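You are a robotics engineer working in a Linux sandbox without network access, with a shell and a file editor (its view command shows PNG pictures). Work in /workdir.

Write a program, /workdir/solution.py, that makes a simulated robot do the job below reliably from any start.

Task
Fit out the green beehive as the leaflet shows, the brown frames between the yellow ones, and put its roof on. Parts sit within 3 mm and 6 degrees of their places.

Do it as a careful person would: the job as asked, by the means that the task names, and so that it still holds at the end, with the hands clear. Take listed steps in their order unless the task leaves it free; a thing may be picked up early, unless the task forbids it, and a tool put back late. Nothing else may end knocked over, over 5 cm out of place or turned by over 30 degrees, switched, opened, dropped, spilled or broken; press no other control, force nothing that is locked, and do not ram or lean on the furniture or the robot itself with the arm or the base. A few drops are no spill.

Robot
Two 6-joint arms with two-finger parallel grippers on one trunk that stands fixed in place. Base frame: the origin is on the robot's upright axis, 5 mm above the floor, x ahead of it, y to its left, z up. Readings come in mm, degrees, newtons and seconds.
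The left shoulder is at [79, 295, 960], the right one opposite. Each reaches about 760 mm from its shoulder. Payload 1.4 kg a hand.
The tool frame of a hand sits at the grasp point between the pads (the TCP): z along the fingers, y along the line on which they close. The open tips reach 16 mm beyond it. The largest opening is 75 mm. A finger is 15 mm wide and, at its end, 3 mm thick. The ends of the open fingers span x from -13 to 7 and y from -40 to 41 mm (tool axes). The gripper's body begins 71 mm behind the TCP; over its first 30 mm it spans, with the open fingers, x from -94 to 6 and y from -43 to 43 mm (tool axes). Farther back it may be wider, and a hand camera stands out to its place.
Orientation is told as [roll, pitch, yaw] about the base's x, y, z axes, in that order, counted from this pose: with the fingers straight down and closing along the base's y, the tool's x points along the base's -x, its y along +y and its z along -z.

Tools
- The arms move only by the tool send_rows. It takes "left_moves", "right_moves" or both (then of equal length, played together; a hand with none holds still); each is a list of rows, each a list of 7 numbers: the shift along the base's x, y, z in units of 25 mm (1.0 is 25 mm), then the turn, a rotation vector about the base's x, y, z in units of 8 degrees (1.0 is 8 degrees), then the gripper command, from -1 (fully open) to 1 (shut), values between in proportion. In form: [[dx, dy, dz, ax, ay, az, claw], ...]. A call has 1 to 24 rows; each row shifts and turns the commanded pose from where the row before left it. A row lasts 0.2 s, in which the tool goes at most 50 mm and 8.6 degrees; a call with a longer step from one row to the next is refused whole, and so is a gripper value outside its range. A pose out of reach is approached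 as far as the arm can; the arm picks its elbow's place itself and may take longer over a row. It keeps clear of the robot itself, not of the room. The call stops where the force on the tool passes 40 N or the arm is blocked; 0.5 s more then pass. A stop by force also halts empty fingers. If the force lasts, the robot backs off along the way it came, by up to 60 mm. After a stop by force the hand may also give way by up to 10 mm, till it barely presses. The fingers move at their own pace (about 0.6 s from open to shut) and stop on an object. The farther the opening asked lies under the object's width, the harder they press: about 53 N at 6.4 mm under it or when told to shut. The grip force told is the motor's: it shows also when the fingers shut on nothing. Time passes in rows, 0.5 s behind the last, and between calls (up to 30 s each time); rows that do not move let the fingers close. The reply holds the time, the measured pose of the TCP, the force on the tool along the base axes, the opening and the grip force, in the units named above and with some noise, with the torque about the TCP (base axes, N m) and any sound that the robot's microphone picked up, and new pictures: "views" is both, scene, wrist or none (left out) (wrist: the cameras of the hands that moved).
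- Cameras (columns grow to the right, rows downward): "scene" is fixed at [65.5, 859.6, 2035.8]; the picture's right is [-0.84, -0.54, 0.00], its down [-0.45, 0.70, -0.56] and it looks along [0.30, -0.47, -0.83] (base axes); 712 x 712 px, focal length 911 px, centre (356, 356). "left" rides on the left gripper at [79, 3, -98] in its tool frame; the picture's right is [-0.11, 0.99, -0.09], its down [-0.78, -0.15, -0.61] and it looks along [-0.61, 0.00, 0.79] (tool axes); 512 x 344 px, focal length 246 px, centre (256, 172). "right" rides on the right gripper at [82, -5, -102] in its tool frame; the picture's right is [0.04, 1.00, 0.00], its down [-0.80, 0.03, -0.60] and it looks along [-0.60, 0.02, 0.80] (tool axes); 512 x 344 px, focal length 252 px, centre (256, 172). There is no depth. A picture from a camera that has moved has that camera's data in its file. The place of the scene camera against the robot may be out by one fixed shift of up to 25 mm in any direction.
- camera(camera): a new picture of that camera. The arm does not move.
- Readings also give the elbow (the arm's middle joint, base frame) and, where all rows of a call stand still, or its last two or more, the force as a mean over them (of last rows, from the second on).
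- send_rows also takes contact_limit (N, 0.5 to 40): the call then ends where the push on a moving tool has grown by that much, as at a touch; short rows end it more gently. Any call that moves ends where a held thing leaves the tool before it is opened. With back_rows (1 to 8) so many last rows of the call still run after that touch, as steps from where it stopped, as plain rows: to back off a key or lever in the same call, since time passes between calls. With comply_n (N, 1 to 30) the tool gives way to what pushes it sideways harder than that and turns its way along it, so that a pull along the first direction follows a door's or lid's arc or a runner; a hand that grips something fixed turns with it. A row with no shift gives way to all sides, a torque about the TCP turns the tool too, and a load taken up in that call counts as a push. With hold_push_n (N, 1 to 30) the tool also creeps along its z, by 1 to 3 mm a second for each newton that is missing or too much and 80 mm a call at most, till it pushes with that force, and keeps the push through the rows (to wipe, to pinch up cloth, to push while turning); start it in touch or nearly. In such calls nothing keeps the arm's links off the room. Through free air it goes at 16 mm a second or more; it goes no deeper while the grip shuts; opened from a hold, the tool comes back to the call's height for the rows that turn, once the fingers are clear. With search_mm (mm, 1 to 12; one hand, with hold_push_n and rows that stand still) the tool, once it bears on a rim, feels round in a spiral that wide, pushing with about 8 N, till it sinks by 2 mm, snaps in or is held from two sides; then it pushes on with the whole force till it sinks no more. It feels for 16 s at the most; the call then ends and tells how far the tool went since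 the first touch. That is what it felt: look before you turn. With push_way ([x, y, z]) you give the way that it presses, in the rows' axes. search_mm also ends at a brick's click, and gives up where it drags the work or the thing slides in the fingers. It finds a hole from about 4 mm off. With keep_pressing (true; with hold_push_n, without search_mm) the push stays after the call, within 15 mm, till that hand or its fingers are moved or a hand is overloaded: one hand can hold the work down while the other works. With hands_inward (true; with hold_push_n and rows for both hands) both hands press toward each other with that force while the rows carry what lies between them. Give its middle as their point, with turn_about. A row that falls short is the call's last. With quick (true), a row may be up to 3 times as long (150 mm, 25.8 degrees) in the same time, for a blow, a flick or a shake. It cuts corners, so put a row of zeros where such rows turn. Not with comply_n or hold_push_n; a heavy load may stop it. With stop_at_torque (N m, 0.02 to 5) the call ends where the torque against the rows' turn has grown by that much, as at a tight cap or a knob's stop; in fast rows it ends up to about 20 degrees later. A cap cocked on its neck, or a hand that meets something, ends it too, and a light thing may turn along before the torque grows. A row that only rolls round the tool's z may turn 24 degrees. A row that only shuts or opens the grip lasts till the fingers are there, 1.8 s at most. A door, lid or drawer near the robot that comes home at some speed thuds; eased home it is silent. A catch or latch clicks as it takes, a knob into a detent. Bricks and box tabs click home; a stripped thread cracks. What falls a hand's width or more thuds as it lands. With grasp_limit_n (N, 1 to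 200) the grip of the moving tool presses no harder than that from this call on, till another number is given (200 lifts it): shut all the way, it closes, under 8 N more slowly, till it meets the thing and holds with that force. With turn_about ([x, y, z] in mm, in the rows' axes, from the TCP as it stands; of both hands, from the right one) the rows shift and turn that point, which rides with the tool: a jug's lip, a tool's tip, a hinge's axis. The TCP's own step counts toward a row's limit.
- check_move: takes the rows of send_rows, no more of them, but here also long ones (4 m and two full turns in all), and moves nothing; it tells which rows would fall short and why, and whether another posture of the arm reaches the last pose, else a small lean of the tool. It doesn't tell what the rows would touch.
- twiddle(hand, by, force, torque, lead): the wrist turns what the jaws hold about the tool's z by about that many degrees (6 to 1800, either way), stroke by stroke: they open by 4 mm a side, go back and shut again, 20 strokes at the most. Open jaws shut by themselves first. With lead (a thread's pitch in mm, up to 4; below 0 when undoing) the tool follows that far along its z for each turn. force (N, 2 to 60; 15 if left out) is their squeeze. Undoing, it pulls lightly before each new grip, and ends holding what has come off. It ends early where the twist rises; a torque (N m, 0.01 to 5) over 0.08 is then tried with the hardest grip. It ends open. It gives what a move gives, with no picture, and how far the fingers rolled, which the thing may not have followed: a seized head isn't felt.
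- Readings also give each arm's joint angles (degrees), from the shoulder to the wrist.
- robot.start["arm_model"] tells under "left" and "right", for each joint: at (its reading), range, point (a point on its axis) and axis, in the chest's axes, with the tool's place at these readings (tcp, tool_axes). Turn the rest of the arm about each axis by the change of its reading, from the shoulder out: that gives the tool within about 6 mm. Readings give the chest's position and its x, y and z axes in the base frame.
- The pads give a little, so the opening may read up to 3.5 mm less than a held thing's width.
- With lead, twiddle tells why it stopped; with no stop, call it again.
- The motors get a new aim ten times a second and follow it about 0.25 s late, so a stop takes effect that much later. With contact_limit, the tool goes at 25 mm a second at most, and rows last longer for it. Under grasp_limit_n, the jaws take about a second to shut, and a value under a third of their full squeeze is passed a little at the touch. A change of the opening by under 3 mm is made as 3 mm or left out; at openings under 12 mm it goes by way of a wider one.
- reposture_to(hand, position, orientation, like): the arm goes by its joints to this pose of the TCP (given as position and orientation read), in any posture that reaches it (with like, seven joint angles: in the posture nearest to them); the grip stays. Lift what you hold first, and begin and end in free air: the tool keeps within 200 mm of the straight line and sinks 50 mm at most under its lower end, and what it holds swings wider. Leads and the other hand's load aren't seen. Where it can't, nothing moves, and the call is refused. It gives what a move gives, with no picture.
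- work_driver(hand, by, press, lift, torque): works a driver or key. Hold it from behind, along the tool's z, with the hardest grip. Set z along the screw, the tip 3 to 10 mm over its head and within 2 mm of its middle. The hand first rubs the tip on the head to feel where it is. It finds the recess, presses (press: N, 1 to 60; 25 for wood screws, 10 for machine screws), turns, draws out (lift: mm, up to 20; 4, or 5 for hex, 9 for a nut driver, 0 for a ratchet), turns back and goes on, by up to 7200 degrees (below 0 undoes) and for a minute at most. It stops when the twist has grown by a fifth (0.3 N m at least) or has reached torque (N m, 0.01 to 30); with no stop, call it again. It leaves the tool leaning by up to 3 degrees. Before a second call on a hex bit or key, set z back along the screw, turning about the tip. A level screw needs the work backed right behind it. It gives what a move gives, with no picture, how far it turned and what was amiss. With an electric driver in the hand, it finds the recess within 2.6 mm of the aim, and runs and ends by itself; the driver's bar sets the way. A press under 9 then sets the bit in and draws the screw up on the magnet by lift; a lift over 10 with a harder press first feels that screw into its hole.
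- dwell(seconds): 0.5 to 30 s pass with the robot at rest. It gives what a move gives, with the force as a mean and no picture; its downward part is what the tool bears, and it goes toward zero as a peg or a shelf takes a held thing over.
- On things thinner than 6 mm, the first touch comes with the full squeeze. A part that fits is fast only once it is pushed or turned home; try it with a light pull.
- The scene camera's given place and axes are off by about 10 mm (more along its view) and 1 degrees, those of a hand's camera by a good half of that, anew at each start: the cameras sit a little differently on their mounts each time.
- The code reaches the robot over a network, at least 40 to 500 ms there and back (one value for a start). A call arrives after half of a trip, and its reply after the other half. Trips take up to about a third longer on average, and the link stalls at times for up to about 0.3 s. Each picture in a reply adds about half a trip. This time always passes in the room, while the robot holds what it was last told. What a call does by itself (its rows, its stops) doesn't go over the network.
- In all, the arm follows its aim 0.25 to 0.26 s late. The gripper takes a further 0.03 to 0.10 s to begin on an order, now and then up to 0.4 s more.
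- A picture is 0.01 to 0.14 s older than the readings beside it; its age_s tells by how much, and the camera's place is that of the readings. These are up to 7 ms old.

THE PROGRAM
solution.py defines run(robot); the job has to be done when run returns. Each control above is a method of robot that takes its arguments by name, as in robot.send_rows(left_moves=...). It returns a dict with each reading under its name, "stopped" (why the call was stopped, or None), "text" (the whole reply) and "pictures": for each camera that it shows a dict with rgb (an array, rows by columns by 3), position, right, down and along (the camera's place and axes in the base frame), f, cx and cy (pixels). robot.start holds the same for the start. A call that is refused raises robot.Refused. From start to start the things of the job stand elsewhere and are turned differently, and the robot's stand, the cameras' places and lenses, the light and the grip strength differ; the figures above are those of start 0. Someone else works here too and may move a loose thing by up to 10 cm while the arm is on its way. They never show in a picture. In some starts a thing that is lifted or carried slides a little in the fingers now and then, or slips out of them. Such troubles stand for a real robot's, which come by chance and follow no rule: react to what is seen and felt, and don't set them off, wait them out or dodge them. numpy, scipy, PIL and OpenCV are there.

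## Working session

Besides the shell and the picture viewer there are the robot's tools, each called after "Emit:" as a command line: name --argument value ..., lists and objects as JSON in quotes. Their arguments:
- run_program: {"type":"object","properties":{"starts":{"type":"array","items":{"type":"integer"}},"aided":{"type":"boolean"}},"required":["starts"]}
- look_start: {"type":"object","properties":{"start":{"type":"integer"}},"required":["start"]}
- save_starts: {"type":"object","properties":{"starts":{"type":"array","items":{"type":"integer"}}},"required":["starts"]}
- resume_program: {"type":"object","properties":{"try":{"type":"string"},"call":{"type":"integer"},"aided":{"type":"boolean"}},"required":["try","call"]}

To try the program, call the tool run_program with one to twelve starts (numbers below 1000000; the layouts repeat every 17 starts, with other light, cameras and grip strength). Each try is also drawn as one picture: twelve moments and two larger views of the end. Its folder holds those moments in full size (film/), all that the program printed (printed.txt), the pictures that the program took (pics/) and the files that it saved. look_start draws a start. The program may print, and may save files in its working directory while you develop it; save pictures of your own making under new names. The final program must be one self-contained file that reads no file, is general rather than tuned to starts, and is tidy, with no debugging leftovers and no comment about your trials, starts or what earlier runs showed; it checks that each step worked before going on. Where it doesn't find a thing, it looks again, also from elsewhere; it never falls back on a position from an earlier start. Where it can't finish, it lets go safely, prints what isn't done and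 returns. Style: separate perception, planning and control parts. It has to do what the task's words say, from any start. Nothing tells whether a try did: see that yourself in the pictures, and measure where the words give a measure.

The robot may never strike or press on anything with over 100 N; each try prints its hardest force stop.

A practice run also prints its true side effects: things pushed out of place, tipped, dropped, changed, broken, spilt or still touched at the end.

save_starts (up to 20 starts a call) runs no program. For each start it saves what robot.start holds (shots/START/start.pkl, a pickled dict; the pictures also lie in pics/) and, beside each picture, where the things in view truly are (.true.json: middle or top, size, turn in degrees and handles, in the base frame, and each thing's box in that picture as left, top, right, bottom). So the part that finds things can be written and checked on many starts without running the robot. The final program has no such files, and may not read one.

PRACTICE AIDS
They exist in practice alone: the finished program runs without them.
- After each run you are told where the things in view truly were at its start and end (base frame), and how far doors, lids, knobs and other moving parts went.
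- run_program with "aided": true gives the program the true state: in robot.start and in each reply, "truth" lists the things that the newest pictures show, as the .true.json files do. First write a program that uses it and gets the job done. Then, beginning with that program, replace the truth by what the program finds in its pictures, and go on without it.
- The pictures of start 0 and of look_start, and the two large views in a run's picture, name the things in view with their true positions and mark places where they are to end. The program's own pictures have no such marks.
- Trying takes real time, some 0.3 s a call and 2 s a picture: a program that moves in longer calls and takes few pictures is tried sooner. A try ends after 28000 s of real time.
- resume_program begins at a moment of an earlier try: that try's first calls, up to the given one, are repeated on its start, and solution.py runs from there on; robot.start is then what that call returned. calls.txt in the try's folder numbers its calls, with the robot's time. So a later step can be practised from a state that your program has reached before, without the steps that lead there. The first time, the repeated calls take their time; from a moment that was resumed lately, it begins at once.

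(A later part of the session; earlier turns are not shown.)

```bash
cd /workdir; wc -l src/*.py; ls bak; ls runs | tail -15
```

```text
   205 src/a_geometry.py
   222 src/b_shapes.py
   332 src/c_belief.py
   749 src/d_vision.py
   609 src/e_planning.py
   407 src/g_control.py
   383 src/h_job.py
  2907 total
src_v1
src_v2
src_v3
src_v4
src_v5
src_v6
015_start61
016_start0
017_start0
018_start1000
018_start1001
018_start1002
018_start1003
018_start62
018_start63
018_start64
018_start65
018_start66
018_start67
018_start71
018_start74
```

```bash
cd /workdir; cat src/d_vision.py
```

```text
# ======================================================================================================
# Perception: pictures and the edges in them
# ======================================================================================================

# A surface is a material on a face that is turned up (even index) or is not (odd index).
SURFACE_MEAN = np.array([look[side] for look in MATERIALS.values() for side in (0, 1)], np.float32)
SURFACE_SPREAD = np.repeat(np.array([look[2] for look in MATERIALS.values()], np.float32), 2, 0)
TABLE_SURFACE, ROBOT_SURFACE = 0, 2 * MATERIAL_INDEX['robot']
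DEEP_SHADE = -1.7
LOOK_AXES = np.array([[1 / 3, 1, 0], [1 / 3, -1, 1], [1 / 3, 0, -1]], np.float32)


def look_of(colours):
    return np.log(np.clip(colours, 0, 1) + np.float32(0.08)) @ LOOK_AXES


class Picture:
    """A picture from a camera that sits at `mount` on `carrier`, an arm or a fixed frame."""

    def __init__(self, shot, carrier, mount, postures=None, palette=SURFACE_MEAN):
        self.colours = np.sqrt(cv2.GaussianBlur(np.asarray(shot['rgb'], np.float32) ** 2, (0, 0), 0.6)) / 255
        self.focal, self.centre = shot['f'], np.array([shot['cx'], shot['cy']]) - 0.5
        self.size = np.array(self.colours.shape[1::-1])
        self.carrier, self.mount, self.postures = carrier, mount, postures
        self.robot_depths = np.full(self.colours.shape[:2], 1e7, np.float32)
        self.surface_mean = palette.copy()

    @property
    def pose(self):
        return self.carrier.pose @ self.mount

    def pixels(self, points):
        """Where points that are given in the camera's frame show."""
        return points[..., :2] / np.maximum(points[..., 2:], 1) * self.focal + self.centre

    def rays(self, pixels):
        return unit(np.c_[(pixels - self.centre) / self.focal, np.ones(len(pixels))])

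    def shows(self, points):
        pixels = self.pixels(points)
        return (points[:, 2] > 30) & (pixels > 4).all(1) & (pixels < self.size - 5).all(1) \
            & (length(points) < self.depth_of_robot(pixels))

    def depth_of_robot(self, pixels):
        columns, rows = np.clip(pixels, 0, self.size - 1).astype(int).T
        return self.robot_depths[rows, columns]

    def sees(self, points, camera, scene):
        """Which points of the world nothing hides from the camera."""
        visible = self.shows(carry(inverse(camera), points))
        ways = points[visible] - camera[:3, 3]
        visible[visible] = cast_rays(camera[:3, 3], unit(ways), scene)[0] > length(ways) - 3
        return visible

    def looks_at(self, points, camera):
        columns, rows = np.round(self.pixels(carry(inverse(camera), points))).astype(int).T
        return look_of(self.colours[rows, columns])

    def sample(self, pixels, manner=cv2.INTER_LINEAR):
        return cv2.remap(self.colours, pixels.astype(np.float32), None, manner, borderMode=cv2.BORDER_REPLICATE)

    def likeness(self, looks, surface):
        apart = (((looks - self.surface_mean[surface]) / SURFACE_SPREAD[surface]) ** 2).sum(-1)
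        # The room and the robot count as table, so any colour is a little like it. Anything may lie in deep shade.
        anything = (surface == TABLE_SURFACE) | (looks[..., 0] < DEEP_SHADE)
        return 1 / np.square(np.square(1 + apart / 8)) + np.float32(0.06) * anything

    def rather(self, looks, surface, rival):
        """From 0 to 1: how much the looks are those of `surface` and not of `rival`."""
        own = self.likeness(looks, surface)
        return own / (own + 0.3 * self.likeness(looks, rival) + 0.04)

    def mark_robot(self, world):
        """Notes where the robot's own parts may show, and how near."""
        view, blocks = inverse(self.pose), [carry(world.base.pose, grid(*np.linspace(*TRUNK, 9).T))]
        for arm in world.arms.values():
            blocks += [carry(arm.pose, block) for block in gripper_blocks(arm.posture.gap)]
            middles, radii = arm.balls(arm.posture.joints, arm.posture.gap)
            ahead = (carry(view, middles)[:, 2] > 1.2 * radii) & (radii > (35 if arm is self.carrier else 11.5))
            blocks += list(middles[ahead, None] + 1.05 * radii[ahead, None, None] * unit(grid(*[(-1, 0, 1)] * 3)))
        blocks = [corners[corners[:, 2] > 10] for corners in (carry(view, block) for block in blocks)]
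        for corners in sorted(filter(len, blocks), key=lambda corners: -length(corners).min()):
            hull = cv2.convexHull(np.round(self.pixels(corners)).astype(np.int32))
            cv2.fillConvexPoly(self.robot_depths, hull, length(corners).min())
            cv2.polylines(self.robot_depths, [hull], True, length(corners).min(), 6)

    def learn_table_colour(self):
        points = carry(inverse(self.pose), grid(range(280, 760, 12), range(-450, 500, 12), [0]))
        points = points[self.shows(points)]
        if len(points) > 150:
            looks = look_of(self.sample(self.pixels(points)[None]))[0]
            usual = self.likeness(looks, TABLE_SURFACE) - 0.059
            for _ in range(6):
                weights = (self.likeness(looks, TABLE_SURFACE) - 0.059) ** 2 * usual ** 0.2 * np.exp(looks[:, 0])
                self.surface_mean[TABLE_SURFACE, 1:] = weights @ looks[:, 1:] / weights.sum()


def find_palette(world, pictures):
    """The looks of the surfaces to the camera that took the pictures. Those not seen get its colour cast."""
    scene, materials, shifts = [(thing, thing.pose) for thing in world.known()], [], []
    for picture in pictures:
        with world.at(picture.postures):
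            camera = picture.pose
        rays = picture.rays(grid(*(range(0, size, 4) for size in picture.size)))
        rays = rays[picture.shows(100 * rays)]
        surfaces = cast_rays(camera[:3, 3], rays @ camera[:3, :3].T, scene)[1]
        materials.append(surfaces // 2)
        shifts.append(picture.looks_at(100 * rays, np.eye(4))[:, 1:] - SURFACE_MEAN[surfaces, 1:])
    materials, shifts = np.concatenate(materials), np.vstack(shifts)
    own = {material: np.median(shifts[materials == material], 0) for material in range(1, len(MATERIALS))
           if (materials == material).sum() > 60}
    cast, palette = np.median([(0, 0), *own.values()], 0), SURFACE_MEAN.copy()
    palette[:, 1:] += np.repeat([0.3 * cast + 0.7 * own.get(index, cast) for index in range(len(MATERIALS))], 2, 0)
    return palette


def cast_rays(eye, rays, scene):
    """How far each ray goes among the (thing, pose) pairs of `scene`, and the surface that it meets."""
    depths = np.where(rays[:, 2] < 0, (eye[2] + 2) / np.maximum(-rays[:, 2], 1e-3), 1e6)
    normals, materials = np.tile(Z, (len(rays), 1)), np.zeros(len(rays), int)
    for thing, pose in scene:
        rotation, scale = pose[:3, :3], thing.scale
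        to_middle, radius = pose[:3, 3] + rotation @ thing.shape.middle * scale - eye, thing.shape.radius * scale
        along = rays @ to_middle
        near = np.flatnonzero((to_middle @ to_middle - along ** 2 < radius ** 2)
                              & (along > -radius) & (along - radius < depths))
        if len(near):
            depth, material, normal = thing.shape.cast((eye - pose[:3, 3]) @ rotation / scale,
                                                       rays[near] @ rotation)
            first = depth * scale < depths[near]
            near = near[first]
            depths[near], materials[near], normals[near] = depth[first] * scale, material[first], \
                normal[first] @ rotation.T
    return depths, 2 * materials + (normals[:, 2] < 0.6), normals


class Outline:
    """The edge points that a thing at `pose` would show, about `spacing` pixels apart.

    Each has its place on the thing, its pixel, a step across the edge (a pixel, or half a mm if that is
    more), the surfaces `width` steps to either side, and a weight that is small where another edge runs close by.
    """

    def __init__(self, picture, camera, thing, pose, scene, width=2.2, spacing=4.0):
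        self.picture, self.thing = picture, thing
        view, eye = inverse(camera) @ pose, camera[:3, 3]
        points, ways = thing.shape.edges(inverse(view)[:3, 3] / thing.scale)
        seen = carry(view, points * thing.scale)
        pixels = picture.pixels(seen)
        along = picture.pixels(seen + ways @ view[:3, :3].T) - pixels
        thinned = (np.arange(len(points)) * 0.618) % 1 < length(along) * Shape.SPACING / spacing
        keep = np.flatnonzero(thinned & picture.shows(seen))
        keep = keep[cast_rays(eye, unit(seen[keep]) @ camera[:3, :3].T, scene)[0] > length(seen[keep]) - 0.6]
        across = unit(along[keep]) @ [[0, 1], [-1, 0]] * np.maximum(0.5 * picture.focal / seen[keep, 2:], 1)
        probes = np.vstack([pixels[keep] + across * step for step in (-width, -0.4, 0.4, width)])
        depths, surfaces, normals = cast_rays(eye, picture.rays(probes) @ camera[:3, :3].T, scene)
        surfaces[picture.depth_of_robot(probes) < depths] = TABLE_SURFACE
        depths, surfaces, normals = depths.reshape(4, -1), surfaces.reshape(4, -1), normals.reshape(4, -1, 3)
        new_material = np.diff(surfaces // 2, axis=0) != 0
        new_face = new_material | (length(np.diff(normals, axis=0)) > 0.5)
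        weights = np.where(~new_face[0] & ~new_face[2], 1, 0.25 * (new_material[1] & (new_material.sum(0) == 1)))
        real = (new_face[1] | (np.abs(depths[1] - depths[2]) > 25)) & (weights > 0)
        self.points, self.pixels, self.across = points[keep][real], pixels[keep][real], across[real]
        self.sides, self.weights = surfaces[[0, 3]][:, real], weights[real] * np.where(new_material[1], 1, 0.5)[real]


def side_evidence(picture, sides, before, after):
    """From 0 to 1: whether these colours are those expected before and after an edge."""
    return (picture.rather(look_of(before), sides[0], sides[1]) + 0.04) \
        * (picture.rather(look_of(after), sides[1], sides[0]) + 0.04)


def rough_scores(outline, pixels, width):
    """For many placings (rows of `pixels`) of an outline: the summed evidence of edges within `width`."""
    before, after = (outline.picture.sample(pixels + side * width * outline.across) for side in BOTH_WAYS)
    contrast = (length(before - after) / (0.25 + np.maximum(before, after).max(-1))) ** 2
    return (side_evidence(outline.picture, outline.sides, before, after) * contrast / (contrast + 0.01)) \
        @ outline.weights


class Matches:
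    """The few best edges that the picture has across each point of an outline, up to `reach` pixels off."""

    def __init__(self, outline, reach):
        self.outline, self.gauge = outline, outline.across / length(outline.across)[:, None] ** 2
        step = 0.5 if reach < 8 else 1.0
        rim = round(2.5 / step)
        offsets = np.arange(-int(reach / step) - rim, int(reach / step) + rim + 1) * step
        line = outline.pixels[:, None] + outline.across[:, None] * offsets[:, None]
        along = outline.across[:, None, ::-1] * (1, -1)
        colours = sum(outline.picture.sample(line + along * aside, cv2.INTER_CUBIC) for aside in (-1.2, 0, 1.2)) / 3
        # A lens blurs the light, which is about the square of the colour, so an edge lies where that is steepest.
        slope, light_slope = (length(np.gradient(values, step, axis=1)) for values in (colours, colours ** 2))
        before, here, after = (light_slope[:, rim + i:len(offsets) - rim + i] for i in (-1, 0, 1))
        contrast = (slope / (0.25 + colours.max(2)))[:, rim:-rim] ** 2
        evidence = side_evidence(outline.picture, outline.sides[..., None], colours[:, :-2 * rim],
                                 colours[:, 2 * rim:])
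        evidence *= contrast / (contrast + 0.002) * (here >= before) * (here > after)
        peaks = offsets[rim:-rim] + step * np.clip((before - after) / np.minimum(before + after - 2 * here, -1e-9),
                                                   -1, 1) / 2
        self.lit = np.interp(colours.mean(2).max(1), (0.08, 0.2), (0, 1))
        best = np.argsort(-evidence, 1)[:, :4]
        self.offsets, self.evidence = np.take_along_axis(peaks, best, 1), np.take_along_axis(evidence, best, 1)

    def pull(self, pixels, blur):
        """For the points now at `pixels`: how far off the edges lie, and how much each counts."""
        misses = self.offsets - ((pixels - self.outline.pixels) * self.gauge).sum(1)[:, None]
        odds = self.evidence * np.exp(-0.5 * (misses / blur) ** 2)
        total = odds.sum(1)
        return (odds * misses).sum(1) / (total + 1e-12), total / (total + 0.1) * self.outline.weights

    def slopes(self, seen):
        """How far across its edge each point moves in the picture for a mm in the camera's frame."""
        gauge = self.gauge
        return np.c_[gauge, -(gauge * seen[:, :2]).sum(1) / seen[:, 2]] * self.outline.picture.focal / seen[:, 2:]


def find_camera_mount(shots, told):
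    """Where a hand's camera sits in the tool frame, from pictures of its open fingers."""
    picture = Picture({**shots[0], 'rgb': np.mean([shot['rgb'] for shot in shots], 0)}, None, told)
    z, back, front, thickness = FINGER[:-1].T
    rim = np.vstack([np.c_[front, FULL_GAP / 2 + thickness, z][::-1], np.c_[back, 0 * z + FULL_GAP / 2, z][:5]])
    half = np.vstack([np.linspace(a, b, 9)[1:-1] for a, b in zip(rim, rim[1:])])
    ways = np.repeat(unit(np.diff(rim, axis=0)), 7, 0)
    points, ways = np.vstack([half, half * (1, -1, 1)]), np.vstack([ways, ways * (-1, 1, -1)])

    def outline_from(mount):
        pixels, ahead = (picture.pixels(carry(inverse(mount), spots)) for spots in (points, points + ways))
        return SimpleNamespace(picture=picture, pixels=pixels, across=unit(ahead - pixels) @ [[0, 1], [-1, 0]],
                               sides=np.tile([[ROBOT_SURFACE], [TABLE_SURFACE]], len(points)),
                               weights=np.ones(len(points)))

    mounts = placed(grid(np.arange(-22, 23, 2), np.arange(-14, 15, 2), np.arange(-22, 23, 2))) @ told
    mount = mounts[rough_scores(outline_from(told), picture.pixels(carry(inverse(mounts), points)), 4).argmax()]
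    stiffness = np.diag([6.0 ** -2] * 3 + [(0.3 * DEG) ** -2] * 3)
    for reach in (7, 3):
        matches = Matches(outline_from(mount), reach)
        for blur in np.geomspace(0.5 * reach, 0.8, 6):
            seen = carry(inverse(mount), points)
            misses, weights = matches.pull(picture.pixels(seen), blur)
            slopes = -np.c_[matches.slopes(seen), np.cross(seen, matches.slopes(seen))]
            weighted = slopes.T * weights * 0.3 / blur ** 2
            mount = mount @ moved(np.linalg.solve(weighted @ slopes + stiffness,
                                                  weighted @ misses - stiffness @ twist_of(inverse(told) @ mount)))
    return mount


# ======================================================================================================
# Perception: following the things, and finding them
# ======================================================================================================
< truncated lines 253-472 >
...) > 3 for other, place in self.scene)

    def _guesses(self, area, rests, beacon, spots):
        """Likely poses, the better ones sooner, each with the pictures that show it well."""
        ranked = [spots or self._spots(beacon, rest @ self.group[beacon], area) for rest in rests]
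        for first in range(0, 12, 3):
            guesses = [self._best_pose(spot, rest) for rest, spots in zip(rests, ranked)
                       for spot in spots[first:first + 3]]
            for score, pose, views in sorted(guesses, key=lambda guess: -guess[0])[:3]:
                if score > 0.1:
                    yield pose, views

    def _spots(self, thing, pose, area):
        """Places where the colour of the thing's first solid shows at that solid's height."""
        shape, surface = thing.shape, 2 * thing.shape.material[0]
        corners = carry(pose, grid(*zip(shape.low[0], shape.high[0])) * thing.scale)
        xs, ys = (np.arange(low, high, self.CELL) for low, high in area.T)
        points = self._on_ground(grid(xs, ys, [0])) + corners[:, 2].max() * Z
        votes, counts = np.zeros(len(points)), np.full(len(points), 0.5)
        for picture, camera in self.cameras.items():
            index = np.flatnonzero(picture.shows(carry(inverse(camera), points)))
            ways = points[index] - camera[:3, 3]
            depths, behind, _ = cast_rays(camera[:3, 3], unit(ways), self.scene)
            looks, open_to_view = picture.looks_at(points[index], camera), depths > length(ways) - 3
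            own = np.maximum(picture.likeness(looks, surface), 0.5 * picture.likeness(looks, surface + 1))
            votes[index] += open_to_view * own / (own + 2 * picture.likeness(looks, behind) + 0.1)
            counts[index] += open_to_view
        size = np.sqrt(np.ptp(corners[:, :2], axis=0).prod())
        inner, outer = (np.divide(*(cv2.GaussianBlur(sums.reshape(len(xs), -1), (0, 0), blur / self.CELL).ravel()
                                    for sums in (votes, counts))) for blur in (size / 3, size))
        # The more of the kit is known, the less likely the rest lies far outside of it.
        beyond = self.world.overhang(points) - 40 * (len(self.world.things) - len(self.scene))
        heat, spots = (inner - outer) * np.interp(beyond, (0, 100), (1, 0.3)), []
        while len(spots) < 12 and heat.max() > 0.006:
            spots.append(points[heat.argmax()])
            heat[length(points - spots[-1]) < 0.5 * size + 15] = 0
        return spots

    def _best_views(self, spot):
        """Four pictures that show the spot large, and from different sides."""
        pictures, cameras = list(self.cameras), np.array(list(self.cameras.values()))
        round_it = spot + grid((-1, 0, 1), (-1, 0, 1), [0]) * self.thing.shape.radius / 2
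        ways = cameras[:, :3, 3] - spot
        worth = np.array([picture.sees(round_it, camera, self.scene).mean() ** 2 * picture.focal
                          for picture, camera in self.cameras.items()]) / length(ways) * (0.5 + unit(ways)[:, 2])
        views = []
        while len(views) < 4 and worth.max() > 0:
            views.append(pictures[worth.argmax()])
            worth *= np.minimum(length(unit(ways) - unit(ways)[worth.argmax()]) / 0.7, 1)
        return views

    def _best_pose(self, spot, rest, headings=np.arange(0, 360, 15) * DEG):
        """Tries the headings and a grid of shifts round the spot."""
        shape, views, step = self.thing.shape, self._best_views(spot), self.step
        shifts = grid(range(-5, 6), range(-5, 6), [0]) * step
        rest = placed(carry(rest, shape.core[None] * self.thing.scale)[0] * (-1, -1, 0)) @ rest
        symmetric = (shape.kind == POST).all() and abs(rest[2, 2]) > 0.9
        best, foot = (0, None, views), np.median(self._on_ground(spot + shifts), 0)
        for heading in headings[:1 if symmetric else None]:
            pose = placed(foot) @ turned(2, heading) @ rest
            members = [(member, pose @ place) for member, place in self.group.items()]
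            found, expected = np.zeros(len(shifts)), 6
            for picture in views[:3]:
                camera = self.cameras[picture]
                width = np.clip(0.8 * step * picture.focal / length(spot - camera[:3, 3]), 2.5, 7)
                for member, place in members:
                    outline = Outline(picture, camera, member, place, members + self.scene, width, 2 * width)
                    if len(outline.points):
                        seen = carry(inverse(camera), carry(place, outline.points * member.scale) + shifts[:, None])
                        found += rough_scores(outline, picture.pixels(seen), width)
                        expected += outline.weights.sum()
            if found.max() / expected > best[0]:
                best = found.max() / expected, placed(shifts[found.argmax()]) @ pose, views
        return best


class FallenFinder(Finder):
    """Looks for a thing that may lie on any of its sides, and on other things."""

    FREEDOM = np.array([1, 1, 1, 1.3, 1.3, 1])

    def find_near(self, reach):
        thing = self.thing
        rests = [placed(-carry(turn, thing.skin)[:, 2].min() * Z) @ turn for turn in thing.shape.rests()]
        if not self.find(around(thing.middle, reach), rests):
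            return False
        thing.put(thing.pose, np.full(6, 1.5), self.world.bearer(thing, thing.pose, -2.5), placed(thing.middle))
        return True

    def _on_ground(self, points):
        sky = points.mean(0) + 1e4 * Z
        rays = unit(points - sky)
        return sky + rays * np.minimum(cast_rays(sky, rays, self.scene)[0], -sky[2] / rays[:, 2])[:, None]


class Inventory:
    """Finds the whole kit as it is laid out before the job."""

    ORDER = ('hive', 'crown board', 'feeder', 'rack', 'roof', 'landing board', 'feed bung', 'cell plug',
             'entrance slide', 'vent slide', 'holder', 'float')
    HANGING = (0.6, 1.5, 0.5, 0.2, 0.4, 0.6)

    def __init__(self, eyes):
        self.eyes, self.world, self.tracker = eyes, eyes.world, eyes.tracker
        self.first_doubt = self.world.belief.cov.copy()

    def missing(self):
        return [name for name in self.ORDER if not self.world[name].known]

    def complete(self, pictures, least_share):
        searches = {'rack': self._find_rack, 'entrance slide': self._find_slide, 'vent slide': self._find_slide,
                    'holder': self._find_holder}
        for name in self.missing():
            found = searches.get(name, Finder.find)(Finder(self.tracker, self.world[name], pictures, least_share))
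            self.world.note_table()
            if found and name in ('hive', 'rack'):
                self._refit(pictures)
        self._refit(pictures)

    def _refit(self, pictures):
        """Searching reads the same pictures many times, so the belief is built anew from one reading."""
        self.world.belief.cov = self.first_doubt.copy()
        for thing in self.world.known():
            if thing.parent is self.world['rack']:
                thing.put(thing.parent.pose @ thing.anchor, self.HANGING, thing.parent, thing.middle_pose)
            else:
                thing.loosen((2, 2, 0.7, 1, 1, 2) if 'slide' in thing.name else (5, 5, 0, 0, 0, 2))
        for picture in sorted(pictures, key=self._edge_count, reverse=True):
            self.tracker.absorb(picture, least_share=0.55)
        self.eyes.learn_colours(pictures)

    def _edge_count(self, picture):
        with self.world.at(picture.postures):
            return sum(outline.weights.sum() for outline in self.tracker.outlines(picture, self.world.known()))

    def _find_rack(self, finder):
        rack, frames, excluder = finder.thing, self.world.named('any frame'), self.world['excluder']
        rack.put(np.eye(4), np.zeros(6))
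        for part, place in zip(frames + [excluder], [(-76, 0, 20), (-38, 0, 20), (38, 0, 20), (76, 0, 20), (0, 0, 9)]):
            part.put(placed(np.multiply(place, part.scale)), self.HANGING, rack)
        rack.anchor = None
        if not Finder(self.tracker, rack, finder.cameras, finder.least_share).find(beacon=excluder):
            return False
        frames.sort(key=lambda frame: self._yellowness(frame, finder.cameras))
        for frame, name in zip(frames, ['brood frame'] * 2 + ['honey frame'] * 2):
            frame.name = name
        return True

    def _yellowness(self, frame, cameras):
        points = carry(frame.pose, grid((-3, 3), range(-50, 51, 10), [106]) * frame.scale)
        scene, votes = [(thing, thing.pose) for thing in self.world.known()], [0]
        yellow, brown = 2 * MATERIAL_INDEX['yellow'], 2 * MATERIAL_INDEX['brown']
        for picture, camera in cameras.items():
            looks = picture.looks_at(points[picture.sees(points, camera, scene)], camera)
            votes += list(picture.rather(looks, yellow, brown) - picture.rather(looks, brown, yellow))
        return np.mean(votes)

    def _slides(self):
        return [thing for thing in self.world.known() if 'slide' in thing.name]

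    def _find_slide(self, finder):
        """The slides stand near each other on the holder's base, in its slot or beside it."""
        raised = placed([6 * Z])
        return any(finder.find(around(slide.middle, 90), raised) for slide in self._slides()) \
            or finder.find(rests=raised)

    def _find_holder(self, finder):
        """The holder is dark, but it must be under the slides, so less evidence will do."""
        slides, finder.least_share = self._slides(), 0.42
        if not slides or not finder.find(spots=[np.mean([slide.middle for slide in slides], 0) * (1, 1, 0.3)]):
            return False
        for slide in slides:
            slide.put(slide.pose, (1, 1, 0.7, 1, 1, 2), finder.thing)
        return True


class Eyes:
    """Takes pictures and keeps the belief up to date with them."""

    def __init__(self, robot, world):
        self.robot, self.world, self.tracker = robot, world, Tracker(world)
        told = world.base.pose @ read_camera(robot.start['pictures']['scene'])
        world.scene_camera.put(told, (14, 14, 18, 0.8, 0.8, 0.8), world.base)
        self.palettes, self.unseen = {}, set()

    def learn_colours(self, pictures):
        for carrier in {picture.carrier for picture in pictures}:
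            taken = [picture for picture in pictures if picture.carrier is carrier]
            self.palettes[carrier] = find_palette(self.world, taken)
            for picture in taken:
                picture.surface_mean[2:] = self.palettes[carrier][2:]

    def shoot(self, camera):
        postures = {hand: arm.posture for hand, arm in self.world.arms.items()}
        return {**self.robot.camera(camera=camera)['pictures'][camera], 'camera': camera, 'postures': postures}

    def develop(self, shot):
        arm = self.world.arms.get(shot['camera'])
        carrier, mount = (arm, arm.camera_mount) if arm else (self.world.scene_camera, np.eye(4))
        picture = Picture(shot, carrier, mount, shot['postures'], self.palettes.get(carrier, SURFACE_MEAN))
        with self.world.at(picture.postures):
            picture.mark_robot(self.world)
            picture.learn_table_colour()
        return picture

    def picture(self, camera):
        return self.develop(self.shoot(camera))

    def look(self, arms, needed=()):
        """Takes in pictures from the arms' cameras. The needed things are sought harder than the others."""
        pictures = [self.picture(arm.hand) for arm in arms]
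        findings, strays = self._follow(pictures, needed), []
        for thing in self.world.known():
            support = support_for([thing], findings)
            if any(support_for([thing], [each]).under(POOR) for each in findings):
                thing.misses += 1
            elif support.share > 0.55:
                thing.misses = 0
            if thing.parent is None and thing.misses < 4 and support.under(0.58 if thing in needed else 0.4):
                strays.append(thing)
        if strays:
            self._find_shifted(strays, pictures + [self.picture('scene')])

    def check_table(self):
        """Lets the scene camera tell what has been moved. It is too far off to refine the rest."""
        picture, start = self.picture('scene'), self.world.save()
        supports = self.tracker.absorb(picture)
        self.world.restore(start)
        unseen = {thing for thing, support in supports.items() if thing.parent is None and support.under(0.35)}
        self._find_shifted(unseen - self.unseen, [picture])
        self.unseen = unseen

    def examine(self, thing, pictures, seat=None):
        """Returns the thing's Support. It counts as in the seat unless the pictures clearly say otherwise."""
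        world, start = self.world, self.world.save()
        support = support_for([thing], self._follow(pictures, thing.stack))
        if seat:
            elsewhere = world.save()
            world.restore(start)
            thing.put(seat.pose_for(thing, world), np.zeros(6), world[seat.host])
            thing.stir(1)
            seated = support_for([thing], self._follow(pictures, thing.stack[1:]))
            trace('examine', f'{support.share:.2f}/{support.expected:.0f} {seated.share:.2f}/{seated.expected:.0f}')
            if not support.beats(seated):
                return seated
            world.restore(elsewhere)
        return support

    def search(self, thing, pictures, reach):
        """Whether the pictures show the thing in a new place."""
        return thing.parent is None and Finder(self.tracker, thing, pictures).find_shifted() \
            or FallenFinder(self.tracker, thing, pictures).find_near(reach)

    def doubtful(self, things, pictures):
        findings = self._follow(pictures, ())
        return [thing for thing in things if support_for([thing], findings).under(FAIR)]

    def _follow(self, pictures, needed):
        """What the tracker finds in each picture. Needed things that fit badly may have slid, seldom by much."""
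        world, start = self.world, self.world.save()
        findings, best = [self.tracker.absorb(picture) for picture in pictures], world.save()
        for amount, share, margin in ((3, FAIR + 0.03, 0.08), (10, POOR + 0.05, 0.15)):
            slid = [thing for thing in needed if any(support_for([thing], [each]).under(share) for each in findings)]
            if slid:
                world.restore(start)
                for thing in slid:
                    thing.stir(amount)
                trial = [self.tracker.absorb(picture) for picture in pictures]
                if support_for(slid, trial).beats(support_for(slid, findings), margin):
                    findings, best = trial, world.save()
        world.restore(best)
        return findings

    def _find_shifted(self, things, pictures):
        for thing in things:
            was = thing.middle
            found = Finder(self.tracker, thing, pictures).find_shifted()
            trace('shifted?', thing.name, len(pictures), found, (thing.middle - was).round())
```

```bash
cd /workdir; sed -n 250,475p src/d_vision.py
```

```text
# ======================================================================================================
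# Perception: following the things, and finding them
# ======================================================================================================

# The share of a thing's edge points that is found: it is fair if the thing is where it is thought to be.
POOR, FAIR, GOOD = 0.45, 0.62, 0.75


@dataclass
class Support:
    """How many edge points of a thing were expected in the lit parts of a picture, and how many were found."""
    expected: float = 0.0
    found: float = 0.0

    def __add__(self, other):
        return Support(self.expected + other.expected, self.found + other.found)

    @property
    def share(self):
        return self.found / (self.expected + 2)

    @property
    def merit(self):
        return self.found - 0.6 * self.expected

    def under(self, share):
        return self.expected > 20 and self.share < share

    def beats(self, other, margin=0.08):
        return self.share > max(other.share + margin, 0.55) and self.found > other.found + 40 * margin


def total(supports):
    return sum(supports, Support())


def support_for(things, findings):
    """The things' summed Support in the findings of several pictures."""
    return total(finding.get(thing, Support()) for finding in findings for thing in things)


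class Tracker:
    """Corrects the belief by the edges that a picture shows."""

    def __init__(self, world):
        self.world, self.belief = world, world.belief
        self.random = np.random.default_rng(0)

    def outlines(self, picture, things, **manner):
        camera, poses = picture.pose, {thing: thing.pose for thing in self.world.known()}
        outlines = [Outline(picture, camera, thing, poses[thing], poses.items(), **manner) for thing in things]
        return [outline for outline in outlines if outline.weights.sum() > 4]

    def absorb(self, picture, things=None, least_share=0.35):
        """Returns each thing's Support. A picture that fits badly as a whole leaves the belief as it was."""
        with self.world.at(picture.postures):
            outlines = self.outlines(picture, things or self.world.known())
            links = {outline.thing: self._link(picture, outline.thing) for outline in outlines}
            doubts = {outline.thing: self._doubt(outline, links[outline.thing]) for outline in outlines}
            before, supports, things = self.belief.mean.copy(), {}, list(links)
            if not things:
                return supports
            if max(doubts.values()) > 4:
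                self._align_roughly(picture, {thing: links[thing] for thing in things if doubts[thing] > 3},
                                    max(doubts.values()))
            for reach in (7, 3):
                matches = [Matches(outline, reach) for outline in self.outlines(picture, things)]
                for blur in np.geomspace(0.45 * reach, 0.8, 5):
                    gain = self._step(picture, matches, links, blur, before, supports)
                things = [thing for thing in things if supports.get(thing, Support()).share > 0.25]
            if total(supports.values()).share > least_share:
                self.belief.cov = (gain + gain.T) / 2
            else:
                self.belief.mean = before
            return supports

    def _link(self, picture, thing):
        """How the thing's pose against the camera, about its middle, and its size go with the unknowns."""
        motion = adjoint(inverse(thing.middle_pose)) @ (thing.jacobian() - picture.carrier.jacobian())
        return np.vstack([motion, self.belief.columns(thing.scale_slot, [[1]])])

    def _doubt(self, outline, link):
        """By about how many pixels the outline may be off."""
        thing, picture = outline.thing, outline.picture
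        variances = np.diag(link @ self.belief.cov @ link.T)
        spread = np.sqrt(variances[:3].sum() + variances[3:].sum() * thing.shape.radius ** 2 / 2)
        return spread * picture.focal / max(length(thing.middle - picture.pose[:3, 3]), thing.shape.radius)

    def _align_roughly(self, picture, links, doubt):
        """Moves the mean to the best of many draws from the belief, drawn ever closer round the best."""
        values, vectors = np.linalg.eigh(self.belief.cov)
        root, view = vectors * np.sqrt(np.maximum(values, 0)), inverse(picture.pose)
        spread, best = 1.2, np.zeros((1, len(root)))
        outlines = self.outlines(picture, list(links), width=4, spacing=9)
        while spread * doubt > 1.5:
            draws = np.vstack([best, np.resize(best, (400, len(root)))
                               + spread * self.random.normal(size=(400, len(root))) @ root.T])
            scores = np.zeros(len(draws))
            for outline in outlines:
                thing, changes = outline.thing, draws @ links[outline.thing].T
                points = outline.points * (thing.scale + changes[:, 6:, None]) - thing.shape.middle * thing.scale
                pixels = picture.pixels(carry(view @ thing.middle_pose @ moved(changes[:, :6]), points))
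                scores += rough_scores(outline, pixels, np.clip(0.4 * spread * doubt, 2.5, 8))
            spread, best = 0.6 * spread, draws[np.argsort(-scores)[:8]]
        self.belief.mean = self.belief.mean + best[0]

    def _step(self, picture, all_matches, links, blur, before, supports):
        """One Gauss-Newton step of the Kalman update; returns the covariance that would follow."""
        belief, view = self.belief, inverse(picture.pose)
        information, push = np.zeros_like(belief.cov), np.zeros_like(before)
        for matches in all_matches:
            outline, thing = matches.outline, matches.outline.thing
            to_camera, arms = view @ thing.middle_pose, (outline.points - thing.shape.middle) * thing.scale
            seen = carry(to_camera, arms)
            misses, weights = matches.pull(picture.pixels(seen), blur)
            supports[thing] = Support(outline.weights @ matches.lit, weights @ matches.lit)
            slopes = matches.slopes(seen) @ to_camera[:3, :3]
            slopes = np.c_[slopes, np.cross(arms, slopes), (slopes * outline.points).sum(1)]
            weighted = slopes.T * weights / blur ** 2
            # The edge points of one thing err together by this much, however many they are.
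            common = (0.15 + 0.2 * length(to_camera[:3, 3]) / picture.focal) \
                / np.r_[1, 1, 1, [thing.shape.radius] * 3, thing.shape.radius / 2]
            weighted = links[thing].T @ np.linalg.solve(np.eye(7) + weighted @ slopes * common ** 2, weighted)
            information += weighted @ slopes @ links[thing]
            push += weighted @ misses
        gain = np.linalg.solve(np.eye(len(before)) + belief.cov @ information, belief.cov)
        belief.mean = before + gain @ (push + information @ (belief.mean - before))
        return gain


WORK_AREA = np.array([[200.0, -620], [860, 680]])
UPRIGHT = np.eye(4)[None]


def around(point, reach):
    return point[:2] + np.array([[-reach], [reach]])


class Finder:
    """Looks in some pictures for a thing, with all that rests in it, where the belief does not have it."""

    CELL = 5.0
    FREEDOM = np.array([1, 1, 0, 0, 0, 1])

    def __init__(self, tracker, thing, pictures, least_share=0.58):
        self.world, self.tracker, self.thing, self.least_share = tracker.world, tracker, thing, least_share
        self.step = 2 + thing.shape.radius / 18
        start = self.world.save()
        thing.put(np.eye(4), np.zeros(6))
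        self.group = {member: member.pose for member in self.world.family(thing)}
        self.world.restore(start)
        self.scene = [(other, other.pose) for other in self.world.known() if other not in self.group]
        self.cameras = {}
        for picture in pictures:
            with self.world.at(picture.postures):
                self.cameras[picture] = picture.pose
        self.world.restore(start)

    def find(self, area=WORK_AREA, rests=UPRIGHT, beacon=None, spots=None):
        """Puts the thing where the pictures show it and returns True, or changes nothing.

        `rests` are the ways in which it may lie on the table. It is sought at `spots`, or else where the
        colour of `beacon` shows, which is the thing itself or the one in its middle.
        """
        fits = []
        for guess, views in self._guesses(area, rests, beacon or self.thing, spots):
            about = placed(carry(guess, self.thing.shape.core[None] * self.thing.scale)[0])
            fits += [self._fit(pose, views) for pose in (guess, about @ turned(2, np.pi) @ inverse(about) @ guess)]
            if max(support.share for support, _ in fits) > 0.72:
                break
        return self._take_best(fits)

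    def find_shifted(self):
        """Like `find`, for a thing that somebody has pushed along the table."""
        rest, spacing = self.thing.pose, 10 * self.step
        shifts = np.arange(-round(110 / spacing), round(110 / spacing) + 1) * spacing
        guesses = [self._best_pose(self.thing.middle + shift, rest, [0]) for shift in grid(shifts, shifts, [0])]
        return self._take_best([self._fit(pose, views) for score, pose, views in
                                sorted(guesses, key=lambda guess: -guess[0])[:2] if score > 0.1])

    def _on_ground(self, points):
        return points * (1, 1, 0)

    def _take_best(self, fits):
        fits = [fit for fit in fits if fit[0].share > self.least_share and fit[0].found > 15]
        if fits:
            self.world.restore(max(fits, key=lambda fit: fit[0].merit)[1])
            for member in self.group:
                member.misses = 0
        return bool(fits)

    def _fit(self, guess, views):
        """The support that a guess finds, and the belief that would follow from it."""
        world, thing, start = self.world, self.thing, self.world.save()
        for _ in range(2):
            world.restore(start)
            thing.put(guess, np.zeros(6))
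            thing.loosen(self.FREEDOM * np.repeat((2 + thing.shape.radius / 20, 6), 3), placed(thing.middle))
            support = total(total(self.tracker.absorb(picture, list(self.group)).values()) for picture in views)
            guess, fitted = thing.pose, world.save()
            if not 0.45 < support.share < 0.72:
                break
        if self._fill(guess, views) < 0.3 or self._cuts_into_others(guess):
            support = Support()
        world.restore(start)
        return support, fitted

    def _fill(self, pose, views):
        """From 0 to 1: how well the colours within the outline are those of the thing."""
        thing, votes = self.thing, [0]
        points = carry(pose, grid(*np.linspace(*thing.shape.bounds, 9)[1:-1].T) * thing.scale)
        for picture in views:
            camera = self.cameras[picture]
            seen = points[picture.shows(carry(inverse(camera), points))]
            rays = unit(seen - camera[:3, 3])
            far, behind, _ = cast_rays(camera[:3, 3], rays, self.scene)
            near, surfaces, _ = cast_rays(camera[:3, 3], rays, [(member, pose @ place)
                                                                for member, place in self.group.items()])
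            votes += list(picture.rather(picture.looks_at(seen, camera), surfaces, behind)[near < far - 1])
        return np.mean(votes)

    def _cuts_into_others(self, pose):
        return any(overlap(self.thing, pose, other, place) > 3 for other, place in self.scene)

    def _guesses(self, area, rests, beacon, spots):
        """Likely poses, the better ones sooner, each with the pictures that show it well."""
```

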